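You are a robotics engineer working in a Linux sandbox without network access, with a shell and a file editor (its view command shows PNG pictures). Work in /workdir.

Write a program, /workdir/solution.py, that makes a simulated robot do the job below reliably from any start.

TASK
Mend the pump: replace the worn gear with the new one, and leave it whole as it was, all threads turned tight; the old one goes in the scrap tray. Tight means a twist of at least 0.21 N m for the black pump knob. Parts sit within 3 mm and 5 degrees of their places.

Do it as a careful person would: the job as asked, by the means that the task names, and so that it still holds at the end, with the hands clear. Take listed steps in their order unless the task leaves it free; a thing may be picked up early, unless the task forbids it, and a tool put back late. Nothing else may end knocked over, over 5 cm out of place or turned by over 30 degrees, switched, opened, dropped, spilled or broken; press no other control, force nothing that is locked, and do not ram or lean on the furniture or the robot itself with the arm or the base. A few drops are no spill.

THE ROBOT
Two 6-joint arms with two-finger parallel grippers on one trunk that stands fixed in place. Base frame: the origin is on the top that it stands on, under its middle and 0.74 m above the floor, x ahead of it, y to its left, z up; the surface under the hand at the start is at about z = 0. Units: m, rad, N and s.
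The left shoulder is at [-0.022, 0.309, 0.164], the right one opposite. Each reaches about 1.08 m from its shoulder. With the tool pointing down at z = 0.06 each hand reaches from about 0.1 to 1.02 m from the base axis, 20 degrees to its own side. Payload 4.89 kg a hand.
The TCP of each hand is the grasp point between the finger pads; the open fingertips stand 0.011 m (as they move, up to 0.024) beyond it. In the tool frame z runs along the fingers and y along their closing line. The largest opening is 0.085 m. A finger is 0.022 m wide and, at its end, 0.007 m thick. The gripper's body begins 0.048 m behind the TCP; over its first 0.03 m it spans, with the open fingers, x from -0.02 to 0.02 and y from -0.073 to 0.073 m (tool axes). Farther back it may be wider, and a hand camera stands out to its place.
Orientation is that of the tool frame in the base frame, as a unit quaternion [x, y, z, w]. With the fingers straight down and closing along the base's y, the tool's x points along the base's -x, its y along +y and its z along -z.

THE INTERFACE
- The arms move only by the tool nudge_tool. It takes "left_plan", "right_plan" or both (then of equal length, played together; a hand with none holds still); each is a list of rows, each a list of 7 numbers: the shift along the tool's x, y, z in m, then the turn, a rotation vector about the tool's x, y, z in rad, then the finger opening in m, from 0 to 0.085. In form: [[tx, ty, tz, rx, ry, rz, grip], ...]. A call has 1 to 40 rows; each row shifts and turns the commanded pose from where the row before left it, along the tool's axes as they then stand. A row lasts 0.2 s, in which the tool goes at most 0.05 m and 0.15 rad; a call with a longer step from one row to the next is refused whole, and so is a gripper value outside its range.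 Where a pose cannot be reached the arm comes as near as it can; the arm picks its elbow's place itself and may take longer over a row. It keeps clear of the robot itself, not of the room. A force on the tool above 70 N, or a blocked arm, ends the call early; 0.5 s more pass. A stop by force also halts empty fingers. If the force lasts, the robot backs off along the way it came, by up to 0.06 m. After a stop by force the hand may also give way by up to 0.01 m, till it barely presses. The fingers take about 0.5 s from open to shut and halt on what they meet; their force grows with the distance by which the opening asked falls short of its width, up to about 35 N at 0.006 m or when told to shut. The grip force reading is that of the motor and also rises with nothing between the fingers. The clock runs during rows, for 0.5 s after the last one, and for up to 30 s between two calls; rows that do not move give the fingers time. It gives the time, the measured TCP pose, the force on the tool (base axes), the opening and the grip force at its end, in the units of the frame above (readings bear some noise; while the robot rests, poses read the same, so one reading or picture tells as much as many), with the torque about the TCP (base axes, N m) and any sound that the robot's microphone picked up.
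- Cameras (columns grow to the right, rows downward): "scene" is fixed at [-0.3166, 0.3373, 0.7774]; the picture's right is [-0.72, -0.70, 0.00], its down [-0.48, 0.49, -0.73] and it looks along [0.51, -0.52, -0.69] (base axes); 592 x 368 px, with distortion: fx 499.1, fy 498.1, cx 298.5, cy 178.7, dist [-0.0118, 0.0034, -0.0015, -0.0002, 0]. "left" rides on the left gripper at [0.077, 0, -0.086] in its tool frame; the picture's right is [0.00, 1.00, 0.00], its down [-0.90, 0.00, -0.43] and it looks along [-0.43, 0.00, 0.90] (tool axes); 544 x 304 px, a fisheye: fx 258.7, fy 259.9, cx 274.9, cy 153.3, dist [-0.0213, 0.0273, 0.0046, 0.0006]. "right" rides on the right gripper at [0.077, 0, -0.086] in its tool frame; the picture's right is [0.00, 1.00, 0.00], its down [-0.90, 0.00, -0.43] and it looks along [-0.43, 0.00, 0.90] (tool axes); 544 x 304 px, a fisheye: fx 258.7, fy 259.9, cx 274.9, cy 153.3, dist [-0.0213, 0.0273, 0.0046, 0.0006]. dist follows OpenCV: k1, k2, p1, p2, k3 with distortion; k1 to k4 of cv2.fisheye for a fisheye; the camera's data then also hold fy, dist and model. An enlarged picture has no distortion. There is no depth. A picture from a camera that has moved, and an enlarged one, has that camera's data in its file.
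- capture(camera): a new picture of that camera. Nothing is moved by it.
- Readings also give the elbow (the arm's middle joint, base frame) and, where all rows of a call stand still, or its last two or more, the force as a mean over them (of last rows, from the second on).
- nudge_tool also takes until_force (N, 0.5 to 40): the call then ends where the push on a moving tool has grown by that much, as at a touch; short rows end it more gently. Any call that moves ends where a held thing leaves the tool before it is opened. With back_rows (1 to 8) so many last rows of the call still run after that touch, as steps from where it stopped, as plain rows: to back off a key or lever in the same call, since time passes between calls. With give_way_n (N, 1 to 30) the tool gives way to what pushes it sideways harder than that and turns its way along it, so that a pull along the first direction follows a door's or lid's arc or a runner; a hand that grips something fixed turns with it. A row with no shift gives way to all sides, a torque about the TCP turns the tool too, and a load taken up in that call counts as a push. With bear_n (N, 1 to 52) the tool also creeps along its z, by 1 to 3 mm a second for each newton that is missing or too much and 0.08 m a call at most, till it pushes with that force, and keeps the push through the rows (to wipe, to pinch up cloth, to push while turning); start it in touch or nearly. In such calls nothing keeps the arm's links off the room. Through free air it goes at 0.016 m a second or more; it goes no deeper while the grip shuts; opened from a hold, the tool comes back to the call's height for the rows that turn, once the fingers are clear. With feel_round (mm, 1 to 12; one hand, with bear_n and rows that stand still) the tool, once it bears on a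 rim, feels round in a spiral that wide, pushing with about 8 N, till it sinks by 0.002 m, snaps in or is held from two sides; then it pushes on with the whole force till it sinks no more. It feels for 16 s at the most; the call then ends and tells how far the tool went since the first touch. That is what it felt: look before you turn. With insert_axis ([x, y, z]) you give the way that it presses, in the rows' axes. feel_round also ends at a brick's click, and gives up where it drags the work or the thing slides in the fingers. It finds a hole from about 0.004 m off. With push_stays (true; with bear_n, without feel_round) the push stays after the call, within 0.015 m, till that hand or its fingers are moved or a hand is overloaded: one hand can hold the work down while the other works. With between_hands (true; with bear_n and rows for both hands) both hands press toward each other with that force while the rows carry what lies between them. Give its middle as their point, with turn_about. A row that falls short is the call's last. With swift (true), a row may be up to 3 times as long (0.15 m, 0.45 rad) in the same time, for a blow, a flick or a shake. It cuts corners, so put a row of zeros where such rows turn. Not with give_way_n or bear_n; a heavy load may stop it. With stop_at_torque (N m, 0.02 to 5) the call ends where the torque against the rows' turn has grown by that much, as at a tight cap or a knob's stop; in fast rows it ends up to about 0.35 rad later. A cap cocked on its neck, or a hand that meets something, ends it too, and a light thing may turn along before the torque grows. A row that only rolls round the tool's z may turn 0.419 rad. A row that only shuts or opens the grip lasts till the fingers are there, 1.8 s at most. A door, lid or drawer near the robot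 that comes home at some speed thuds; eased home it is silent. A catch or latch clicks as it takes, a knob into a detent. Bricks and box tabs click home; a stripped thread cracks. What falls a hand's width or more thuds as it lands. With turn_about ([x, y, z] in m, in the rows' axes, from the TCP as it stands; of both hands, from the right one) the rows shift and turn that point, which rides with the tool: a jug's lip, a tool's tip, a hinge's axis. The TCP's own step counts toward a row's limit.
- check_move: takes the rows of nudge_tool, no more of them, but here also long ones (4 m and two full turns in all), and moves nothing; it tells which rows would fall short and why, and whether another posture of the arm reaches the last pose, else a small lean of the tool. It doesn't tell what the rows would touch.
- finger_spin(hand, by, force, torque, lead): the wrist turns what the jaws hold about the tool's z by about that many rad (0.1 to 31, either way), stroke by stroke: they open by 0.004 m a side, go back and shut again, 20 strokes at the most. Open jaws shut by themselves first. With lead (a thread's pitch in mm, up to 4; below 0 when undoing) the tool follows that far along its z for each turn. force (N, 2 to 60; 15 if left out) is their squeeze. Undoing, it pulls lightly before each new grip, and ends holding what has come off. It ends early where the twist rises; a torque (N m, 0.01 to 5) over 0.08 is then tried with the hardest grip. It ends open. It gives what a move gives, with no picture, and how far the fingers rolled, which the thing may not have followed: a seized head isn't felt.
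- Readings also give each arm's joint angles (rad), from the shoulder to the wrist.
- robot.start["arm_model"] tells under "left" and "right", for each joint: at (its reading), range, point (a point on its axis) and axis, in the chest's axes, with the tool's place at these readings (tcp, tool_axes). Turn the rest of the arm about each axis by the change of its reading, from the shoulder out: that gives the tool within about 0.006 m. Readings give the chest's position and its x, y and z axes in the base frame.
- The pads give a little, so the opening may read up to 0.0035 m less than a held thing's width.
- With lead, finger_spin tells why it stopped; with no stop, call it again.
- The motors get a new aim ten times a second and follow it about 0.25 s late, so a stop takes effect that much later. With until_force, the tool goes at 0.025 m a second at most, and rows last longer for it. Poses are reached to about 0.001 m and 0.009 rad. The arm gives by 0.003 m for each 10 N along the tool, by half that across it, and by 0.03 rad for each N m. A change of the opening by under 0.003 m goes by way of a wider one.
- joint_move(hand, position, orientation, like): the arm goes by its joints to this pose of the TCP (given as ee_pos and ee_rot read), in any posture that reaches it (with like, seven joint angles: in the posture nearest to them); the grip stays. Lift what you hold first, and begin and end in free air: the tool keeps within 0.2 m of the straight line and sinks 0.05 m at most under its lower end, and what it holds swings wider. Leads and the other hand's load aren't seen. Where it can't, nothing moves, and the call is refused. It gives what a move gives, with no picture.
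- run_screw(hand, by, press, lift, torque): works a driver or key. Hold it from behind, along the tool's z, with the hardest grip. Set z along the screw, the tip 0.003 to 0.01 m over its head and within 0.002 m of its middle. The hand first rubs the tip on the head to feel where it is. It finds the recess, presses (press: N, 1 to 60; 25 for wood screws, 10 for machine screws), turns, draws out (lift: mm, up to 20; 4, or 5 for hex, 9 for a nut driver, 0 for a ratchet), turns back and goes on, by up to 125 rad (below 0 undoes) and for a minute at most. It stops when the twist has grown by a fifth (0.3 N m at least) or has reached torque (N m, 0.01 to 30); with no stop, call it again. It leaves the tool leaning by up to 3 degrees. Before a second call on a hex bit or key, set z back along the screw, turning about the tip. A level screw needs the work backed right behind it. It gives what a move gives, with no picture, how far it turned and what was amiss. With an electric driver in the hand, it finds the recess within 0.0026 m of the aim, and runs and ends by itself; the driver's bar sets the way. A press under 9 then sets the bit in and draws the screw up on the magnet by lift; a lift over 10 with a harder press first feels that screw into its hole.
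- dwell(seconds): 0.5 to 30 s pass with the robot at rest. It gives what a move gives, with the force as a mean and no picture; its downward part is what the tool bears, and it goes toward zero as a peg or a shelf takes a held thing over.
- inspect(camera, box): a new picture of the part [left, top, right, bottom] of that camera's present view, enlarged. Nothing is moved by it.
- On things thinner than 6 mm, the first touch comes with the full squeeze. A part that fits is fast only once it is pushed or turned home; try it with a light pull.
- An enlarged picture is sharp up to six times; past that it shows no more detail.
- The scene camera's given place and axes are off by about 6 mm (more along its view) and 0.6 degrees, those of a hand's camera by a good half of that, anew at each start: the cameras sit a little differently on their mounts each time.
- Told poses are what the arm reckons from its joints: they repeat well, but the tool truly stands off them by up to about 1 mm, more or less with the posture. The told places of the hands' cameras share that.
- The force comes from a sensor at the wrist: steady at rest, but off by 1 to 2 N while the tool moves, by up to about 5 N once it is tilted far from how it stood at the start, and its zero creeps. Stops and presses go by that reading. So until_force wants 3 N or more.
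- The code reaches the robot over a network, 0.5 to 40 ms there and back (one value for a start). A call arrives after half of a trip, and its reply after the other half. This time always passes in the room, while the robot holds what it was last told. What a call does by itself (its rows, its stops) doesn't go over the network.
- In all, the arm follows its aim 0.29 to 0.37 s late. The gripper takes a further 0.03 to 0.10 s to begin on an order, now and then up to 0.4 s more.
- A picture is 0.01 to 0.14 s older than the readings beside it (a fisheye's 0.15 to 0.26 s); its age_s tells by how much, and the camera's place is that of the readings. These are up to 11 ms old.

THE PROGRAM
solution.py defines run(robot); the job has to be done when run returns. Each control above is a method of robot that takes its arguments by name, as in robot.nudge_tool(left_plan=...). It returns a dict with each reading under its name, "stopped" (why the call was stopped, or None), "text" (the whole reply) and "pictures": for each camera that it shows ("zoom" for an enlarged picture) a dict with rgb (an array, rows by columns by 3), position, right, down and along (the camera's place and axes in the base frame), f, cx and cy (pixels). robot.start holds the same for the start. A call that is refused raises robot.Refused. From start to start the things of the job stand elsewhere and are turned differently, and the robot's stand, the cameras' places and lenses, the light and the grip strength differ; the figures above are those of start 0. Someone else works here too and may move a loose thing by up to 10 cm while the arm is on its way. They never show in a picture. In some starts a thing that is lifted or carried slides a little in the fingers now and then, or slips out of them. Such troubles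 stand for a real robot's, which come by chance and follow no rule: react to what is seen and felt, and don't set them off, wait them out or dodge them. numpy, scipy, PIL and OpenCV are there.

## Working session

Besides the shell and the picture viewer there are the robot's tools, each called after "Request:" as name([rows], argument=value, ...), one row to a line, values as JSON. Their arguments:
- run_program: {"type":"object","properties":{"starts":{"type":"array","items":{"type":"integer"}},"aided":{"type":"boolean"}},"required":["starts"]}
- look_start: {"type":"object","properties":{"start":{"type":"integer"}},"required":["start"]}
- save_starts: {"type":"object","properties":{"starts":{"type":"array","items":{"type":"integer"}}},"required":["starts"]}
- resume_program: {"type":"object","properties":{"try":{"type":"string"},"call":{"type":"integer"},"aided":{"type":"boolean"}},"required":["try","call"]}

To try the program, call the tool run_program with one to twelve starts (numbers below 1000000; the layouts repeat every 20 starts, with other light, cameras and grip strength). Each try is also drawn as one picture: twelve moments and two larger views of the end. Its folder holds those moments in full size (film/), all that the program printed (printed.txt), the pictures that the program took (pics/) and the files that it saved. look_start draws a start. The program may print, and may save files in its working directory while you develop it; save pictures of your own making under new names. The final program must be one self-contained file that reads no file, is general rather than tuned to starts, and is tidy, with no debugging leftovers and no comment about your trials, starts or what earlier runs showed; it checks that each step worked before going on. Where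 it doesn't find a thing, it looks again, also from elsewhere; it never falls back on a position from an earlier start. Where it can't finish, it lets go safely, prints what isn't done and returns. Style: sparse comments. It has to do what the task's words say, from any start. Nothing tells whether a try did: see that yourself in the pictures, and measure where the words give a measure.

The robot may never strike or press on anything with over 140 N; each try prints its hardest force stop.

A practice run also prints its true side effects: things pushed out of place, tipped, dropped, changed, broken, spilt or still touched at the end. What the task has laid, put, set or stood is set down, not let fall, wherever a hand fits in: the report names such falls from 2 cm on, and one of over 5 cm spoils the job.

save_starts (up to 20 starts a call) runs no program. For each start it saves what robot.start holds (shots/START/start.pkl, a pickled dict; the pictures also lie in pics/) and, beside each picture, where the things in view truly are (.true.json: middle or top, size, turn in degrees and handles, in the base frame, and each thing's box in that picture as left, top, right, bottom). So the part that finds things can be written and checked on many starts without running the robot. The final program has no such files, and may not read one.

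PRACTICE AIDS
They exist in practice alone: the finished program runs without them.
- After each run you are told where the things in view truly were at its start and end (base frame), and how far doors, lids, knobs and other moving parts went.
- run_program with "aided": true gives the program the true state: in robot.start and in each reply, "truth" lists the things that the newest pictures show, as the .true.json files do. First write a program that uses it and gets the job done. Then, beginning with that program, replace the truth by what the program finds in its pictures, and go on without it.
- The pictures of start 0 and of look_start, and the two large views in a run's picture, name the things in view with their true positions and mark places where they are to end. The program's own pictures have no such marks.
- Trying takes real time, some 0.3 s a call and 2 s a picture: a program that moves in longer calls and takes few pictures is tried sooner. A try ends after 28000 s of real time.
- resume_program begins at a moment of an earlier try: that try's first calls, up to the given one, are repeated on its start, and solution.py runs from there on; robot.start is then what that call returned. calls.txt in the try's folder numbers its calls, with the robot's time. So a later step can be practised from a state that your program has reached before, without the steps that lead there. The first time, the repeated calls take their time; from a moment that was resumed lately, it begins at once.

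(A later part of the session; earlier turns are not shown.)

```bash
cd /workdir && cat src/d_bench.py
```

```text
LEANS = (0.0, 0.3, -0.25, 0.5, -0.45, 0.7, -0.6, 0.9, 1.1)
AIMS = [(x, back) for back in (0.014, 0.018) for x in (0.0, -0.005, 0.005)] + [(-0.005, 0.022), (0.005, 0.022)]
SLID = np.array([1e-6, 0.0005, 0.006, 1e-6, 1e-6, 0.05])
ASKEW = np.array([0.003, 0.001, 0.004, 0.01, 0.06, 0.05])


@lru_cache(maxsize=None)
def hand_points(opening):
    """Points on the fingers, the palm and the camera."""
    w, tip = opening / 2, 1.8 * opening ** 2 - 0.0245
    side = np.array([(0.011, w, 0.014), (0.011, w, tip), (0.011, w + 0.008, tip), (0.011, w + 0.012, tip + 0.024),
                     (0.014, w + 0.025, 0.02), (0.02, w + 0.035, 0.035), (0.02, 0.073, 0.048), (0.02, 0, 0.048)])
    side = np.vstack([np.linspace(a, b, int(np.linalg.norm(b - a) / 0.008) + 2)[:-1] for a, b in zip(side, side[1:])])
    return np.vstack([side * [a, b, 1] for a in (-1, -0.33, 0.33, 1) for b in (-1, 1)]
                     + [[(x, y, z) for y in (-0.04, 0, 0.04)]
                        for x, z in ((-0.105, 0.07), (-0.08, 0.07), (-0.05, 0.07), (0.04, 0.075), (0.042, 0.11))])


def hover(T):
    return backed(shifted(T, 0.04 * UP), 0.022)


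class Grip:
    """A way to pinch a part: the hand's pose, and its poses for putting the part down at the origin."""

    def __init__(self, pose, hand, handle, width, rests):
        self.hand, self.handle, self.width = hand, handle, width
        self.opening = width + (0.014 if width > 0.05 else 0.02)
        hands = [(rest, rest @ inv(pose) @ hand) for rest in rests]
        self.rests = [(rest, T) for rest, T in hands
                      if tilt_of(T) < 1.15 and apply(T, hand_points(width))[:, 2].min() > 0.0015]


class Bench:
    """The two arms among the things on the table: reaching, finding, taking and setting down."""

    def __init__(self, robot):
        self.arms = [Arm(robot, side) for side in ("right", "left")]
        self.main, self.helper = self.arms
        self.table, self.things, self.located = None, [], None

    def others(self, part):
        return [thing for thing in self.things if thing is not part]

    def room(self, arm, T):
        """How far the hand, the wrist and the elbow would be from the leaflet and the walls."""
        if self.table is None:
            return 1.0 if T[2, 3] > 0.3 else 0.0
        return min(self.table.room(apply(T, hand_points(arm.opening))).min(),
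                   self.table.room(arm.links(T) - LINK * UP).min() - LINK + 0.005,
                   self.table.left_end - arm.elbow(T)[1])

    def clearance(self, arm, T, opening, part):
        """How far the open hand and the wrist would be from everything but the part."""
        X, links = apply(T, hand_points(opening)), arm.links(T)
        return min([self.room(arm, T) - 0.01, links[:, 2].min() - LINK - 0.01]
                   + [min(thing.distance(X).min(), thing.distance(links).min() - LINK) for thing in self.others(part)])

    def arc(self, arm, stations, floor, skyline):
        """The lowest path by way of the stations that takes the hand and its load over the things."""
        line = [arm.aim, *arm.poses(stations, 0.005, 0.04)]
        X = hand_points(arm.opening or arm.grip.width)
        if arm.load:
            X = np.vstack([X, apply(arm.offset, arm.load.shape.points)])
        margin, ball = 0.012 if arm.load else 0.025, np.c_[disc(0.04)[::8], np.full(6, -LINK)]
        gaps = [min(skyline.gap(apply(T, X)), skyline.gap(arm.links(T)[:, None] + ball)) for T in line]
        z = maximum_filter1d([max(T[2, 3] + max(margin - gap, 0), floor) for T, gap in zip(line, gaps)], 3)
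        z = np.minimum(np.maximum.accumulate(z), np.maximum.accumulate(z[::-1])[::-1])
        run = np.arange(len(line)) * 0.005
        z = (z - 3 * np.abs(run[:, None] - run)).max(1)
        corners = cv2.approxPolyDP(np.c_[run, z].astype(np.float32), 0.002, False)[:, 0, 0] / 0.005
        turns = [len(list(arm.poses(stations[:k], 0.005, 0.04))) for k in range(1, len(stations))]
        path = [at_height(line[i], z[i]) for i in sorted({*np.round(corners).astype(int), *turns})]
        if any(self.room(arm, at_height(T, h)) < 0.012 for T, h in zip(line[4::4], z[4::4])):
            return None
        return path + [stations[-1]]

    def route(self, arm, goal, *then):
        """A clear path to the goal that the arm can go, and can go on from; or None."""
        wrist = apply((goal, *then)[-1], WRIST)
        if not arm.may_reach(goal) or min(apart(wrist, one.base) for one in self.arms) < 0.19:
            return None
        if min(self.room(arm, T) for T in (goal, *then)) < 0.012:
            return None
        skyline, refusals = Skyline(self.others(arm.load), 0.008 if arm.load else 0.016), 0
        for floor in (0.0, 0.155) if arm.load else (0.085, 0.36):
            via = frame([0.27, -0.1 * arm.sign, min(arm.aim[2, 3], goal[2, 3])], arm.sign)
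            for detour in range(refusals, 2):
                path = self.arc(arm, [via] * detour + [goal], floor, skyline)
                if path and arm.can(path + list(then)):
                    return path
                refusals = detour + 1 if path else refusals
        return None

    def reach(self, arm, goal, *then):
        """Go to the goal if the arm can, and can go on from there."""
        self.make_way(arm)
        path = self.route(arm, goal, *then)
        if path and not arm.go(*path, stride=0.02 if arm.load else 0.045):
            raise Failed(f"the {arm.side} arm was stopped on its way")
        return path is not None

    def travel(self, arm, goal, *then):
        if not self.reach(arm, goal, *then):
            raise Failed(f"the {arm.side} arm has no clear way")

    def make_way(self, arm):
        other = self.helper if arm is self.main else self.main
        rest = frame([0.33, -0.3 * other.sign, 0.6])
        if apart(pos(other.aim), pos(rest)) > 0.02 or other.aim[2, 3] < 0.58:
            other.go(at_height(other.aim, max(0.36, other.aim[2, 3])), frame([0.33, -0.24 * other.sign, 0.42]), rest,
                     stride=0.049)

    def overviews(self, order=(0, 1, 0, 1)):
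        """Pictures of the whole table, by the main arm (0) and the helper (1), each from a new lookout."""
        lookouts = [iter([(0.24, 0.28), (0.03, 0.45), (-0.15, 0.4)]) for _ in self.arms]
        for k in order:
            arm, (y, lean) = (self.main, self.helper)[k], next(lookouts[k])
            arm.opening = 0.085
            if self.reach(arm, pitched(frame([0.33, -y * arm.sign, 0.42]), lean)):
                yield arm.capture()

    def look(self, arm, part, reach=0.02):
        """Find the upright part close to where it is thought to be."""
        shape = part.shape
        view = arm.zoom(apply(part.pose, shape.top * UP), shape.radius + reach)
        score, pose = match(view, shape, pos(part.pose), reach)
        support, pose = refine(view, shape, pose)
        if score < 0.6 or support < 0.5:
            return False
        part.pose = turned_near(pose, yaw_of(part.pose), shape.period)
        return True

    def views_round(self, spot, part):
        """Slanting close views of a spot from several sides."""
        arm, skyline = self.main, Skyline(self.others(part), 0)
        arm.opening = 0.085
        yaws = arm.bearing(frame(spot)) + np.linspace(-2.5, 2.5, 5)
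        if arm.unwound(arm.aim) > yaws[2]:
            yaws = yaws[::-1]
        views = []
        for back, up, turn in ((0.11, 0.15, 0), (0.06, 0.2, 0.6), (0.2, 0.3, 0)):
            yaws = yaws[::-1] if views else yaws
            for yaw in yaws[:5 if len(views) < 3 else 0] + turn:
                T = frame(spot + up * UP - back * heading(yaw), yaw)
                sight = np.linspace(spot, apply(T, np.array([-0.077, 0, 0.086])), 40)[4:]
                if len(views) < 4 and skyline.gap(sight) > 0 and self.reach(arm, T):
                    views.append(arm.zoom(spot, 1.6 * part.shape.radius + 0.025))
        return views

    def likely_spots(self, part, unmoved):
        """Where to look closely for a lost part, the likeliest first."""
        last, views, tried = part.middle(), [], []
        if unmoved:
            yield last
        for view in self.overviews((0, 0, 0, 1, 1)):
            views.append(view)
            found = spots(views, part.shape, self.others(part), self.table) if len(views) > 1 else []
            for spot, strength in sorted(found, key=lambda f: apart(f[0], last) - f[1])[:len(views) - 1]:
                if strength - apart(spot, last) > 0.4 - 0.15 * len(views) and all(apart(spot, p) > 0.03 for p in tried):
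                    tried.append(spot)
                    yield spot
            if len(views) == 2 and part.home is not None and apart(pos(part.home), last) < 0.1:
                yield apply(part.home, part.shape.middle)

    def locate(self, part, unmoved=False):
        """Find the part anywhere, however it lies."""
        shape, others, yaw = part.shape, self.others(part), yaw_of(part.pose)
        for spot in self.likely_spots(part, unmoved):
            views = self.views_round(spot, part)
            support, pose = fit_freely(views, shape, spot, others) if len(views) > 1 else (0, None)
            if support > 0.72 and all(thing.distance(apply(pose, shape.middle)) > 0 for thing in others):
                break
        else:
            raise Failed(f"the {shape.name} was not found")
        self.settle(part, pose)
        self.located = part
        if part.upright():
            part.pose = turned_near(part.pose, yaw, shape.period)
            d = None if part.home is None else pos(part.pose) - pos(part.home)
            if d is not None and np.hypot(d[0], d[1]) < 0.004 and -0.005 < d[2] < 0.011:
                part.pose = part.home

    def settle(self, part, pose):
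        """Give the part this pose, put right by what it must be resting on."""
        part.pose = part.shape.levelled(pose)
        gap = Skyline(self.others(part), 0).gap(part.points())
        if abs(gap) < 0.005:
            part.pose = shifted(part.pose, -gap * UP)

    def handles(self, part):
        """The part's handles, turned every way that the fingers could close on them."""
        axis = part.pose[:3, 2] + 1e-3 * self.main.aim[:3, 0]
        level = np.cross(UP, axis) @ part.pose[:3, :3]
        spins = np.arctan2(-level[0], level[1]) + np.arange(12) * PI / 6 if part.shape.round else (0, PI)
        for rank, (handle, width) in enumerate(part.shape.handles):
            for spin in spins:
                turned = frame(pos(handle), spin) @ shifted(handle, -pos(handle))
                if abs((part.pose @ turned)[2, 1]) < 0.7:
                    yield turned, width, rank

    def best_grip(self, part, pivot, handle, width, rests):
        """The (cost, grip) with the fingers along the pivot's z that leads nearest to upright, or None."""
        found = []
        for k, (out, back) in enumerate(AIMS):
            T = moved(pivot, [out, 0, back, 0, 0, 0])
            X = apply(T, hand_points(width))
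            if X[:, 2].min() < 0.0015 or part.distance(apply(T, hand_points(width + 0.01))).min() < 0.002:
                continue
            grip = Grip(part.pose, T, handle, width, rests)
            if grip.rests and min(thing.distance(X).min() for thing in self.others(part)) > 0.0005:
                rest, hand = grip.rests[0]
                found.append((3 * part.shape.disorder(rest) + tilt_of(T) + 0.5 * tilt_of(hand) + 0.05 * k, grip))
                if rest is rests[0]:
                    break
        return min(found, key=lambda f: f[0], default=None)

    def grips(self, part, arms, leans):
        """The (arm, grip) that leave room for the hand, the best first."""
        options = []
        for handle, width, rank in self.handles(part):
            pivot, rests = part.pose @ handle, part.shape.rests(handle)
            y = pivot[:3, 1].copy()
            x = unit(np.cross(y, UP))
            pivot[:3, :3] = np.c_[x, y, np.cross(x, y)]
            found = [self.best_grip(part, pitched(pivot, lean), handle, width, rests) for lean in leans]
            for cost, grip in filter(None, found):
                for arm in arms:
                    gap = self.clearance(arm, grip.hand, grip.opening, part)
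                    turn = abs(wrap(yaw_of(grip.hand) - yaw_of(arm.aim if part.shape.round else part.pose)))
                    cramped = max(0, 0.25 - apart(apply(grip.hand, WRIST), arm.base))
                    if gap > 0.0005:
                        options.append((cost + 0.15 * rank + abs(y[2]) + 0.1 * turn + 20 * max(0, 0.012 - gap)
                                        + 15 * cramped + (arm is self.helper), arm, grip))
        return [option[1:] for option in sorted(options, key=lambda option: option[0])]

    def hover_over(self, part, way):
        ways = [way] if way else [([self.main], [0.0])] * bool(part.upright()) + [(self.arms, LEANS)]
        for arms, leans in ways:
            for arm, grip in self.grips(part, arms, leans)[:120]:
                arm.opening = grip.opening
                if self.reach(arm, hover(grip.hand), grip.hand):
                    return arm, grip
        return None, None

    def pick(self, part, way=None):
        """Pick the part up, in the way (arms, leans) if one is given; returns the arm and whether the grip is exact."""
        force = 12
        for _ in range(7):
            if not part.upright() and self.located is not part:
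                self.locate(part, unmoved=True)
            before, (arm, grip) = part.pose, self.hover_over(part, way)
            exact = arm and (part.pose is part.home or part.upright() and self.look(arm, part))
            if exact:
                turn = 0.0 if part.shape.round else wrap(yaw_of(part.pose) - yaw_of(before))
                grip.hand = frame(pos(part.pose), turn) @ shifted(grip.hand, -pos(before))
                if apart(pos(before), pos(part.pose)) > 0.01 or abs(turn) > 0.15:
                    continue
            trusted, self.located = exact or self.located is part, None
            if not (arm and trusted and self.grasp(arm, part, grip)):
                self.locate(part)
            elif self.lift(arm, force):
                return arm, exact
            else:
                self.release(arm)
                force = min(force + 12, 36)
        raise Failed(f"the {part.shape.name} could not be picked up")

    def grasp(self, arm, part, grip):
        """Come down on the part from the hover and shut the fingers."""
        above = shifted(grip.hand, 0.04 * UP)
        arm.go(above, settle=1)
        if not arm.feel(grip.hand, 7) and arm.go(grip.hand):
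            arm.set_grip(0)
            if arm.holds(grip.width):
                arm.load, arm.grip, arm.offset = part, grip, inv(arm.pose) @ part.pose
                arm.offset[1, 3] -= (arm.offset @ grip.handle)[1, 3]
                return True
            arm.set_grip(grip.opening)
        arm.go(above, stride=0.02)
        return False

    def lift(self, arm, force):
        """Lift the load by feel until it is clear; False if it sticks."""
        start, X = arm.aim, apply(arm.pose @ arm.offset, arm.load.shape.points)
        rise = max(0.012 - Skyline(self.others(arm.load), 0.006).gap(X), 0.008)
        if arm.feel(shifted(start, rise * UP), force):
            arm.go(start, stride=0.01)
            return False
        return True

    def look_at_load(self, arm):
        """Measure how the upright load sits in the fingers, which it may have slid in."""
        shape, pose = arm.load.shape, arm.pose @ arm.offset
        view = arm.zoom(apply(pose, (shape.top - 0.004) * UP), shape.radius + 0.012)
        for freedom, enough in ((SLID, 0.75), (ASKEW, 0.55)):
            fits = [refine(view, shape, shifted(pose, -sag * UP), freedom, (0.004, 0.002, 0.0007, 0.0004),
                           backed(arm.pose, -0.012)) for sag in (0.0, 0.005, 0.01)]
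            support, found = max(fits, key=lambda fit: fit[0] + 0.1 * (fit is fits[0]))
            if support > enough:
                arm.offset = inv(arm.pose) @ found
                return True
        return False

    def release(self, arm, rise=0.05):
        arm.load = None
        arm.set_grip(arm.grip.width + 0.014)
        arm.go(shifted(arm.aim, rise * UP), stride=0.025)

    def set_down(self, arm, hands, guard=0.014):
        """Put the load down with the hand at the first of these poses that it can reach and that meets the ground."""
        part, taken, refusals = arm.load, [], 0
        for T in hands:
            place = T @ arm.offset
            if refusals > 60 or any(apart(pos(place), p) < 0.05 for p in taken):
                continue
            if self.clearance(arm, T, arm.grip.width + 0.014, part) < 0.008:
                continue
            if not self.reach(arm, shifted(T, guard * UP), T):
                refusals += 1
                continue
            if arm.feel(shifted(T, -0.008 * UP), 4.5) and arm.pose[2, 3] < T[2, 3] + 0.012:
                self.settle(part, place)
                self.release(arm)
                return True
            taken.append(pos(place))
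            arm.go(shifted(T, (guard + 0.01) * UP))
        return False

    def free_places(self, arm, hand, toward):
        """Where the hand, turned any way, puts its load on the bare table within easy reach; the best first."""
        part, skyline = arm.load, Skyline(self.others(arm.load), 0)
        P = np.array([[x, y, 0] for x in np.arange(0.08, 0.6, 0.01) for y in np.arange(-0.6, 0.6, 0.01)])
        spans = np.array([apart(P.T, one.base) for one in (self.main, self.helper, arm)])
        P = P[(spans.min(0) > 0.26) & (spans[[0, 2]].max(0) < 0.72) & (apart(P.T, (0, 0)) > 0.125)]
        hand = shifted(hand, -apply(hand @ arm.offset, part.shape.points)[:, 2].min() * UP)
        wanted, options = 0.025 if tilt_of(hand @ arm.offset) < 0.1 else 0.06, []
        way = apart(P.T, pos(arm.pose)) + 0.7 * apart(P.T, toward) + 2.5 * np.maximum(0.25 - apart(P.T, (0, 0)), 0)
        for turn in np.arange(-3, 5) * PI / 4:
            T = frame(0, yaw_of(arm.aim) - yaw_of(hand) + turn) @ hand
            X = P[:, None] + apply(T @ arm.offset, part.shape.points[::3]) * [1, 1, 0]
            margin = np.min([self.table.margin(X), self.table.room(X + 0.1 * UP) - 0.03, skyline.margin(X)], (0, 2))
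            cost = way + 0.04 * abs(turn) + 8 * np.maximum(wanted - margin, 0)
            options += [(c, p, T) for c, p, m in zip(cost, P, margin) if m > 0.012]
        tried = []
        for _, p, T in sorted(options, key=lambda option: option[0]):
            if len(tried) < 400 and all(T is not other or apart(p, q) > 0.025 for q, other in tried):
                tried.append((p, T))
                if any(self.room(self.main, frame(p + 0.03 * UP, yaw_of(T) + a)) > 0.015 for a in (0, PI)):
                    yield shifted(T, p)

    def set_aside(self, arm, toward):
        """Put the load on the table, not far from a thing that it has to go to, as upright as the grip allows."""
        if not any(self.set_down(arm, self.free_places(arm, hand, pos(toward.pose))) for _, hand in arm.grip.rests):
            raise Failed(f"there is no free place for the {arm.load.shape.name}")
```

```bash
cd /workdir && cat src/e_job.py; cat dbg.py p_drop.py lg.sh mockall.sh
```

```text
KNOB_GRIP_Z = 0.029
TWIST_AT_SEAT, TWISTS_WHEN_TIGHT = 0.15, (0.5, 0.35)


class Job(Bench):
    def __init__(self, robot):
        super().__init__(robot)
        self.todo = [("find the pump, the new gear and the tray", self.survey),
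                     ("take off the first knob", lambda: self.remove_knob(self.knobs[0])),
                     ("take off the second knob", lambda: self.remove_knob(self.knobs[1])),
                     ("take off the cover", lambda: self.clear_off(self.cover)),
                     ("find the worn gear", self.find_worn_gear),
                     ("put the worn gear in the tray", self.scrap_gear),
                     ("fit the new gear", self.fit_gear),
                     ("fit the cover", self.fit_cover),
                     ("fit and tighten the first knob", lambda: self.fit_knob(self.knobs[0])),
                     ("fit and tighten the second knob", lambda: self.fit_knob(self.knobs[1])),
                     ("check the result", self.check_result)]

    def work(self):
        slips = 0
        while self.todo:
            try:
                self.todo[0][1]()
                self.todo.pop(0)
            except Slipped as slip:
                slips += 1
                if slips > 12:
                    raise Failed("the parts keep slipping from the fingers")
                self.after_slip(slip.args[0])

    def after_slip(self, part):
        for arm in self.arms:
            if arm.opening == 0:
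                arm.go(shifted(arm.aim, 0.05 * UP), stride=0.025)
        self.locate(part)

    def withdraw(self):
        for arm in self.arms:
            if arm.load:
                self.set_aside(arm, self.pump)
            elif arm.opening == 0:
                arm.set_grip(min(arm.gap + 0.012, 0.085))
            arm.go(at_height(arm.aim, max(arm.aim[2, 3], 0.3)))

    def survey(self):
        for arm in self.arms:
            arm.go(at_height(arm.aim, 0.42), settle=0)
        views = []
        for view in self.overviews():
            views.append(view)
            pumps = pump_sightings(views)[:3] if len(views) > 1 else []
            if not pumps:
                continue
            tray, gear = (self.best_sighting(views, shape) for shape in (TRAY, NEW_GEAR))
            if tray is None or gear is None:
                continue
            self.tray, self.new_gear = Thing(TRAY, tray), Thing(NEW_GEAR, gear)
            for pose in pumps:
                self.pump = Thing(PUMP, pose)
                self.things = [self.pump, self.tray, self.new_gear, Thing(CLOSED_PUMP, pose)]
                self.table = Table(views, self.things)
                if self.measure_pump():
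                    return
        raise Failed("the pump, the tray or the new gear was not found")

    @staticmethod
    def best_sighting(views, shape):
        found = [(rank + apart(pos(T), view.eye), T) for view in views
                 for rank, T in enumerate(sightings(view, shape))]
        return min(found, key=lambda f: f[0], default=(0, None))[1]

    def serves_pump(self, arm):
        """Whether the arm can turn its hand through the wrist's whole travel on both knobs."""
        for end in (-1, 1):
            p = apply(self.pump.pose, np.array([end * STUD_OUT, 0, COVER_Z + KNOB_GRIP_Z]))
            low, high = arm.yaw_range(frame(p))
            self.make_way(arm)
            if not self.route(arm, frame(p + 0.05 * UP, low), *(frame(p, a) for a in np.linspace(low, high, 3))):
                return False
        return True

    def measure_pump(self):
        """Look at the knobs from all round, which also tells how the camera sits on the hand."""
        arm = next((arm for arm in self.arms if self.serves_pump(arm)), None)
        if arm is None:
            return False
        self.main, self.helper = arm, next(other for other in self.arms if other is not arm)
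        middle, views = pos(self.pump.pose), []
        for yaw, x, y, z in ((0, 0.03, 0, 0.27), (0, 0.05, 0.04, 0.145), (1, 0, 0, 0.15), (2, 0.02, -0.04, 0.145),
                             (-1, 0.02, 0, 0.15)):
            pose = moved(frame(middle + z * UP, arm.sign * yaw * PI / 2), [x, arm.sign * y, 0, 0, 0, 0])
            if len(views) < 4 and self.reach(arm, pose):
                views.append(arm.zoom(middle + STUD_Z * UP, 0.075))
        if len(views) < 3:
            return False
        guess = [moved(self.pump.pose, [end * STUD_OUT, 0, COVER_Z, 0, 0, 0]) for end in (-1, 1)]
        mount, poses, supports = calibrate(views, KNOB, guess)
        a, b = pos(poses[0]), pos(poses[1])
        if np.median(supports) < 0.6 or abs(apart(a, b) - 2 * STUD_OUT) > 0.002:
            return False
        arm.mount = mount
        self.pump.pose = frame((a + b) / 2 * [1, 1, 0], np.arctan2(*(b - a)[1::-1]))
        yaw = min(yaw_of(self.pump.pose) + np.array([0, PI]),
                  key=lambda yaw: abs(wrap(yaw - np.mean(arm.yaw_range(self.pump.pose)))))
        self.pump.pose = frame(pos(self.pump.pose), yaw)
        self.knobs = [Thing(KNOB, T, T) for T in poses]
        home = shifted(self.pump.pose, HOUSING_Z * UP)
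        self.cover, self.worn_gear = Thing(COVER, home, home), None
        self.things[3:] = [*self.knobs, self.cover]
        self.heights = {knob: 0.0 for knob in self.knobs}
        return True

    def knob_grip(self, knob, way):
        """The hand on a knob on its stud at the start of a stroke, and the stroke's angle."""
        p = pos(knob.home) + (self.heights[knob] + KNOB_GRIP_Z) * UP
        low, high = self.main.yaw_range(frame(p))
        return frame(p, low if way > 0 else high), way * (high - low)

    def come_to_knob(self, knob, way):
        arm, hand = self.main, self.knob_grip(knob, way)[0]
        arm.opening = KNOB.width + 0.012
        self.travel(arm, backed(hand, 0.045))
        if arm.feel(hand, 7):
            raise Failed("something is in the way at a knob")

    def regrip_knob(self, knob, way):
        """Turn the open fingers back and shut them on the knob again; returns the stroke's angle."""
        arm = self.main
        hand, angle = self.knob_grip(knob, way)
        arm.opening = KNOB.width + 0.012
        arm.play(arm.still() + arm.roll(arm.yaw_for(hand, 0) - arm.unwound(arm.aim), hand[2, 3] - arm.aim[2, 3]))
        arm.go(hand, settle=1)
        arm.set_grip(0)
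        if not arm.holds(KNOB.width):
            raise Failed("a knob is not on its stud")
        handle = KNOB.handles[0][0]
        arm.grip = Grip(np.eye(4), frame(KNOB_GRIP_Z * UP), handle, KNOB.width, KNOB.rests(handle))
        return angle

    def on_thread(self):
        """A light pull tells whether the thread holds the knob."""
        arm, z = self.main, self.main.pose[2, 3]
        arm.play(arm.rows([at_height(arm.aim, z + 0.0035)]) + arm.still(3))
        return arm.pose[2, 3] < z + 0.0017

    def unscrew(self, knob):
        """Undo the knob and lift it off its stud."""
        arm = self.main
        self.come_to_knob(knob, 1)
        for _ in range(20):
            angle = self.regrip_knob(knob, 1)
            rise = min(angle / (2 * PI) * PITCH, THREAD_LENGTH + 0.0005 - self.heights[knob])
            arm.play(arm.roll(angle, rise))
            self.heights[knob] += rise
            if self.heights[knob] < THREAD_LENGTH - PITCH or self.on_thread():
                continue
            arm.load, arm.offset = knob, frame(-KNOB_GRIP_Z * UP)
            if self.lift(arm, 8):
                return
            arm.load = None
        raise Failed("a knob does not come off")

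    def clear_off(self, part):
        """See that the loose part ends on the table, clear of the pump."""
        for _ in range(4):
            if self.pump.distance(part.points()).min() > 0.008 and part.points()[:, 2].min() < 0.01:
                return
            self.set_aside(self.pick(part)[0], self.pump)
        raise Failed(f"the {part.shape.name} could not be laid aside")

    def remove_knob(self, knob):
        if knob.pose is knob.home:
            self.unscrew(knob)
            self.set_aside(self.main, self.pump)
        self.clear_off(knob)

    def gear_in_chamber(self, shape, ends):
        """Look straight down into the chamber for a gear of this colour; returns its pose or None."""
        arm, found = self.main, []
        for turn, back in ((0, 0.07), (-arm.sign * PI / 2, 0.07), (0, 0.05)):
            for end in ends:
                place = moved(self.pump.pose, [end * GEAR_OUT, 0, CHAMBER_Z, 0, 0, 0])
                if self.reach(arm, moved(moved(place, [0, 0, 0.095, 0, 0, turn]), [back, 0, 0, 0, 0, 0])):
                    gear = Thing(shape, place)
                    if self.look(arm, gear, 0.005) and apart(pos(gear.pose), pos(place)) < 0.002:
                        return gear.pose
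        return None

    def find_worn_gear(self):
        pose = self.gear_in_chamber(WORN_GEAR, (-1, 1))
        if pose is None:
            raise Failed("the worn gear was not seen in the pump")
        self.worn_gear, self.new_gear.home = Thing(WORN_GEAR, pose, pose), pose
        opposite = pos(pose) + 2 * (pos(self.pump.pose) - pos(pose)) * [1, 1, 0]
        self.things += [self.worn_gear, Thing(DRIVE_GEAR, frame(opposite))]

    def scrap_gear(self):
        gear, way = self.worn_gear, None
        for _ in range(5):
            if (np.abs(apply(inv(self.tray.pose), gear.middle())) < [0.05, 0.035, 0.025]).all():
                return
            arm = self.pick(gear, way)[0]
            if self.put_in_tray(arm):
                return
            if arm.load:
                self.set_aside(arm, self.tray)
            self.find_tray()
            way = self.way_to_tray()
        raise Failed("the worn gear could not be put in the tray")

    def tray_floor(self):
        return shifted(self.tray.pose, TRAY_FLOOR * UP)

    def way_to_tray(self):
        """The arm and the lean of its hand with which a gear can be stood in the tray."""
        gear = Thing(WORN_GEAR, self.tray_floor())
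        for lean in (lean for lean in LEANS if lean >= 0):
            for arm in sorted(self.arms, key=lambda arm: apart(arm.base, pos(self.tray.pose))):
                self.make_way(arm)
                if any(self.route(arm, shifted(grip.hand, 0.04 * UP), grip.hand)
                       for _, grip in self.grips(gear, [arm], [lean])[:6]):
                    return [arm], [lean]
        raise Failed("the tray is out of reach")

    def find_tray(self):
        views = []
        for view in self.overviews():
            views.append(view)
            pose = self.best_sighting(views, TRAY)
            if pose is not None and len(views) > 1:
                self.tray.pose = pose
                return
        raise Failed("the tray was not found")

    def redness_round(self, arm, place, radius):
        """The share of red on a small circle round the place."""
        view = arm.capture()
        X = pos(place) + np.c_[disc(radius), np.zeros(48)]
        uv = view.project(X[view.sees(X)])
        return map_coordinates(colours(view)["red"], uv.T[::-1], order=0).sum() / max(len(uv), 1)

    def put_in_tray(self, arm):
        floor = self.tray_floor()
        hands = [frame(pos(floor), yaw_of(arm.aim) - yaw_of(hand) + turn) @ hand
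                 for _, hand in arm.grip.rests[:1] for turn in sorted(np.arange(-5, 7) * PI / 6, key=abs)]
        return self.set_down(arm, hands, 0.036) and self.redness_round(arm, floor, 0.032) > 0.5

    def fetch(self, part):
        """Have the part upright in the main hand, if need be by way of handier places and attitudes."""
        for _ in range(9):
            arm, exact = self.pick(part)
            square = tilt_of(arm.offset) < 0.03 and apart(pos(arm.offset), (0, 0)) < 0.008
            if arm is self.main and exact and square and arm.grip.width == part.shape.width:
                return
            self.set_aside(arm, self.pump)
            if not exact:
                self.locate(part, unmoved=True)
        raise Failed(f"the {part.shape.name} could not be gripped square")

    def over_seat(self, part, place, yaw):
        """The hand, near this yaw, that has its load in the place."""
        offset = frame(pos(self.main.offset), yaw_of(self.main.offset))
        if part.shape is KNOB:
            return frame(pos(place) - apply(frame(0, yaw), pos(offset)), yaw)
        return turned_near(place, yaw + yaw_of(offset), part.shape.period) @ inv(offset)

    def seat(self, part, place, yaws, depth):
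        """Lower the load into its place, depth deep, with the hand near one of these yaws; True when it is down."""
        arm = self.main
        for _ in range(2):
            for yaw in yaws:
                T = self.over_seat(part, place, yaw)
                if self.reach(arm, shifted(T, (depth + 0.014) * UP), T):
                    break
            else:
                return False
            if not self.look_at_load(arm) or tilt_of(arm.offset) > 0.06:
                return False
            T = self.over_seat(part, place, yaw)
            arm.go(shifted(T, (depth + 0.004) * UP), stride=0.02)
            touched = arm.feel(shifted(T, -0.005 * UP), 6)
            if arm.pose[2, 3] > T[2, 3] + 0.004:
                if part.shape is NEW_GEAR:
                    arm.play(arm.roll(0.3, rate=0.04) + arm.roll(-0.6, rate=0.04) + arm.roll(0.3, rate=0.04), bear_n=6)
                arm.play(arm.still(3), bear_n=10, feel_round=4)
            if touched and abs(arm.pose[2, 3] - T[2, 3]) < 0.004:
                return True
            arm.feel(at_height(arm.aim, T[2, 3] + depth + 0.014), 30)
        return False

    def fit(self, part, place, yaws, depth):
        for _ in range(4):
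            self.fetch(part)
            if self.seat(part, place, yaws(), depth):
                part.pose = part.home
                return
            self.set_aside(self.main, self.pump)
            self.locate(part, unmoved=True)
        raise Failed(f"the {part.shape.name} does not go into its place")

    def fit_gear(self):
        gear, yaw = self.new_gear, yaw_of(self.pump.pose)
        self.fit(gear, gear.home, lambda: [yaw], HOUSING_Z - CHAMBER_Z)
        self.release(self.main)
        end = np.sign(apply(inv(self.pump.pose), pos(gear.home))[0])
        if self.gear_in_chamber(NEW_GEAR, [end]) is None:
            raise Failed("the new gear is not seen in its chamber")

    def fit_cover(self):
        def yaws():
            return yaw_of(self.cover.home) - yaw_of(self.main.offset) + np.array([0, PI])

        self.fit(self.cover, self.cover.home, yaws, STUD_Z - HOUSING_Z)
        self.release(self.main)

    def screw_down(self, knob):
        """Turn the knob until it bears on the cover; False if it does not run down its thread."""
        arm, turns = self.main, 0.0
        for _ in range(11):
            angle = self.regrip_knob(knob, -1)
            fall = min(-angle / (2 * PI) * PITCH, self.heights[knob])
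            push = arm.rows([backed(arm.aim, -0.001)]) if turns < 2 or not fall else []
            before = arm.unwound(arm.pose)
            free = arm.play(push + arm.roll(angle, -fall, 0.4 if turns < 5 else 0.2), stop_at_torque=TWIST_AT_SEAT)
            turns += (before - arm.unwound(arm.pose)) / (2 * PI)
            self.heights[knob] = max(THREAD_LENGTH - turns * PITCH, 0)
            if not free:
                return turns * PITCH > 0.7 * THREAD_LENGTH
        self.heights[knob] = THREAD_LENGTH
        return False

    def tighten(self, knob):
        arm = self.main
        for twist in TWISTS_WHEN_TIGHT:
            self.regrip_knob(knob, -1)
            if not arm.play(arm.roll(-1.0, rate=0.05), stop_at_torque=twist):
                return True
        return False

    def fit_knob(self, knob):
        arm, loose = self.main, shifted(knob.home, THREAD_LENGTH * UP)
        for _ in range(3):
            self.heights[knob] = THREAD_LENGTH
            if knob.pose is knob.home:
                self.come_to_knob(knob, -1)
            else:
                yaw = yaw_of(self.knob_grip(knob, -1)[0]) - 0.1
                self.fit(knob, loose, lambda: [yaw], STUD_Z - loose[2, 3])
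                arm.load = None
            tight = self.screw_down(knob) and self.tighten(knob)
            self.release(arm)
            if tight:
                return
            self.remove_knob(knob)
        raise Failed("a knob could not be turned tight")

    def check_result(self):
        arm = self.main
        self.travel(arm, frame(pos(self.pump.pose) + 0.16 * UP))
        for knob in self.knobs:
            if not self.look(arm, knob, 0.008) or apart(pos(knob.pose), pos(knob.home)) > 0.002:
                raise Failed("a knob does not sit right")


def run(robot):
    job = Job(robot)
    for step in (job.work, job.withdraw):
        try:
            step()
        except (Failed, Slipped, robot.Refused) as why:
            print("Stopped:", why)
    print("Not done: " + "; ".join(name for name, _ in job.todo) if job.todo else "The pump is mended.")


import sys, time, traceback
np.set_printoptions(suppress=True, linewidth=200, precision=2)
_shots = []; _truth = [None]
_log = open('log.txt', 'w'); _n = [0]; _t0 = time.time(); _T = [0]
def L(*a):
    print(*a, file=_log, flush=True)
def who(k=2):
    f = sys._getframe(k); out = []
    while f and len(out) < 3:
        if f.f_code.co_name not in ('<genexpr>', '<lambda>', '<listcomp>', 'work', 'run', 'w', 'travel'): out.append(f.f_code.co_name)
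        f = f.f_back
    return '<'.join(out)
def F(T): return '%s y%.1f t%.1f' % ((pos(T) * 1000).round(1), np.degrees(yaw_of(T)), np.degrees(tilt_of(T)))
_read = Arm.read
def read(h, r):
    _read(h, r); _T[0] = r['time']
    std = {'stopped', 'text', 'time', 'truth', 'pictures', 'chest position', 'chest axes', 'arm_model'}
    extra = {k: v for k, v in r.items() if k not in std and not k.startswith(('left_', 'right_', 'stopped')) and 'allow a turn' not in k}
    st = (r['stopped'] or '').replace('the force on the tool changed by as much as was asked', 'TOUCH').replace('the commanded pose now lies on the row', '')[:140]
    L('#%d t%.0f %s %s | %s u%.2f gap%.1f f%s tw%.2f %s %s' % (_n[0], r['time'], h.side[0], who(3), F(h.pose), h.unwound(h.pose), h.gap * 1000, h.force.round(1), h.twist, st, extra or ''), 'elb %s %s' % (np.round(r['left_elbow'][:2], 3).tolist(), h.elbow(h.pose)[:2].round(3).tolist()) if h.side == 'left' else '')
Arm.read = read
def wrapf(name, show):
    f = globals()[name]
    def w(*a, **k):
        r = f(*a, **k)
        if 'calibrate' not in who(): L('   ', name, who(), show(r, a))
        return r
    globals()[name] = w
wrapf('match', lambda r, a: '#%d %s %.2f %s' % (_n[0], a[1].name, r[0], F(r[1])))
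wrapf('refine', lambda r, a: '#%d %s %.2f %s' % (_n[0], a[1].name, r[0], F(inv(a[0].hand) @ r[1] if len(a) > 3 else r[1])))
wrapf('calibrate', lambda r, a: '%s %s %s' % (r[0] * 1000, [F(T) for T in r[1]], np.round(r[2], 2)))
wrapf('sightings', lambda r, a: '#%d %s %s' % (_n[0], a[1].name, [F(T) for T in r]))
wrapf('pump_sightings', lambda r, a: [F(T) for T in r[:3]])
wrapf('fit_freely', lambda r, a: '#%d %s n%d spot %s -> %.2f %s axis %s mid %s' % (_n[0], a[1].name, len(a[0]), a[2] * 1000, r[0], F(r[1]), r[1][:3, 2], apply(r[1], a[1].middle) * 1000))
_ff = fit_freely
_data = []
def fit_freely(views, shape, spot, others):
    r = _ff(views, shape, spot, others)
    tr = [t for t in _truth[0] or [] if shape.name.split()[-1] in t['name'] and (shape.name in t['name'] or 'gear' not in shape.name)]
    L('    true:', [(t.get('centre'), t.get('yaw'), t.get('tilt')) for t in tr])
    _data.append(('fit', _n[0], views, shape.name, spot, [(t.shape.name, t.pose) for t in others], r, tr)); _dump()
    return r
_sp = spots
def spots(views, shape, others, table):
    r = _sp(views, shape, others, table)
    _data.append(('spots', _n[0], list(views), shape.name, table, [(t.shape.name, t.pose) for t in others], r, _truth[0])); _dump()
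    return r
def _dump():
    import pickle
    d = _data.pop()
    d = d[:2] + ([dict(v.__dict__) for v in d[2]], d[3], dict(bare=d[4].bare.astype(np.float16), room=d[4].storeys[0].astype(np.float16)) if d[0] == 'spots' else d[4]) + d[5:]
    for v in d[2]: v['rgb'] = cv2.imencode('.jpg', v['rgb'][..., ::-1], [cv2.IMWRITE_JPEG_QUALITY, 98, cv2.IMWRITE_JPEG_SAMPLING_FACTOR, cv2.IMWRITE_JPEG_SAMPLING_FACTOR_444])[1]
    with open('data.pkl', 'ab') as f: pickle.dump(d, f)
wrapf('spots', lambda r, a: '#%d %s %s' % (_n[0], a[1].name, [((p * 1000).round(), round(float(s), 2)) for p, s in sorted(r, key=lambda f: -f[1])[:6]]))
class Proxy:
    def __init__(s, r): s._r = r
    def __getattr__(s, k):
        f = getattr(s._r, k)
        if k in ('start', 'Refused'): return f
        def w(**a):
            _n[0] += 1
            r = f(**a)
            if k in ('capture', 'inspect'): _shots.append(_n[0]); _truth[0] = r.get('truth')
            if k == 'check_move' and 'short' in r['text']: L('    no', who(), r['text'][:110].replace('\n', ' '))
            if r.get('truth') and k in ('capture',): L('    truth', [(t['name'][-9:], t.get('centre', t.get('top')), t.get('yaw'), t.get('tilt')) for t in r['truth']])
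            return r
        return w
_run = run
_slip = Job.after_slip
def after_slip(s, part):
    print('SLIP', part.shape.name, '#%d' % _n[0], F(part.pose)); return _slip(s, part)
Job.after_slip = after_slip
def run(robot):
    try: _run(Proxy(robot))
    except Exception: L(traceback.format_exc()); print(traceback.format_exc()[-600:])
    print('calls', _n[0], 'robot s %.0f' % _T[0], 'real s %.0f' % (time.time() - _t0))
_play = Arm.play
_rng = [None]; _dropped = set(); _count = [None]; _job = [None]
_init = Job.__init__
def init(j, r):
    _job[0] = j; _init(j, r); _rng[0] = np.random.default_rng(int(np.asarray(r.start['pictures']['scene']['rgb']).sum()))
Job.__init__ = init
def play(h, rows, **o):
    key = _job[0].todo[0][0] if _job[0].todo else None
    if not h.load or key in _dropped or 'reach' not in who() + who(4) and 'lift' not in who():
        return _play(h, rows, **o)
    if 'lift' in who():
        if _rng[0].random() > 0.12: return _play(h, rows, **o)
        k = int(_rng[0].integers(1, len(rows) + 1))
    else:
        k = int(_rng[0].integers(0, max(1, len(rows) - 2)))
    _dropped.add(key)
    loose = [r[:6] + [h.gap + 0.007] for r in (rows[k:k + 2] + h.still(2))[:2]]
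    L('    DROP', key, k, len(rows))
    return _play(h, rows[:k] + loose + h.still(4), **{})
Arm.play = play
#!/bin/bash
# lg.sh run from [to] : compact log
grep -v "^    truth" runs/$1/log.txt | awk -v a=${2:-0} -v b=${3:-99999} '/^#/{n=substr($1,2)+0} n>=a && n<=b' | sed 's/stopped in row \([0-9]*\) ([a-z]* hand): TOUCH.*/TOUCH\1/; s/can<route<reach //; s/hand would fall short: //; s/  */ /g; s/\[ /[/g' | cut -c1-${W:-185} | awk '/^ no/{n++; if(n<=1)print; next}{if(n>1)print " (" n " refusals)"; n=0; print}' | grep -v "regrip_knob\|on_thread\|unscrew<remove_knob<<\|screw_down<fit"
#!/bin/bash
cd /workdir; export PYTHONPATH=.:$PYTHONPATH OMP_NUM_THREADS=1
echo 0 1 3 5 7 12 13 14 15 16 | tr ' ' '\n' | xargs -P2 -I{} sh -c "python mock.py {} $1 > /tmp/m{}.txt 2>&1"
for s in 0 1 3 5 7 12 13 14 15 16; do echo == $s; cut -c1-150 /tmp/m$s.txt; done
```

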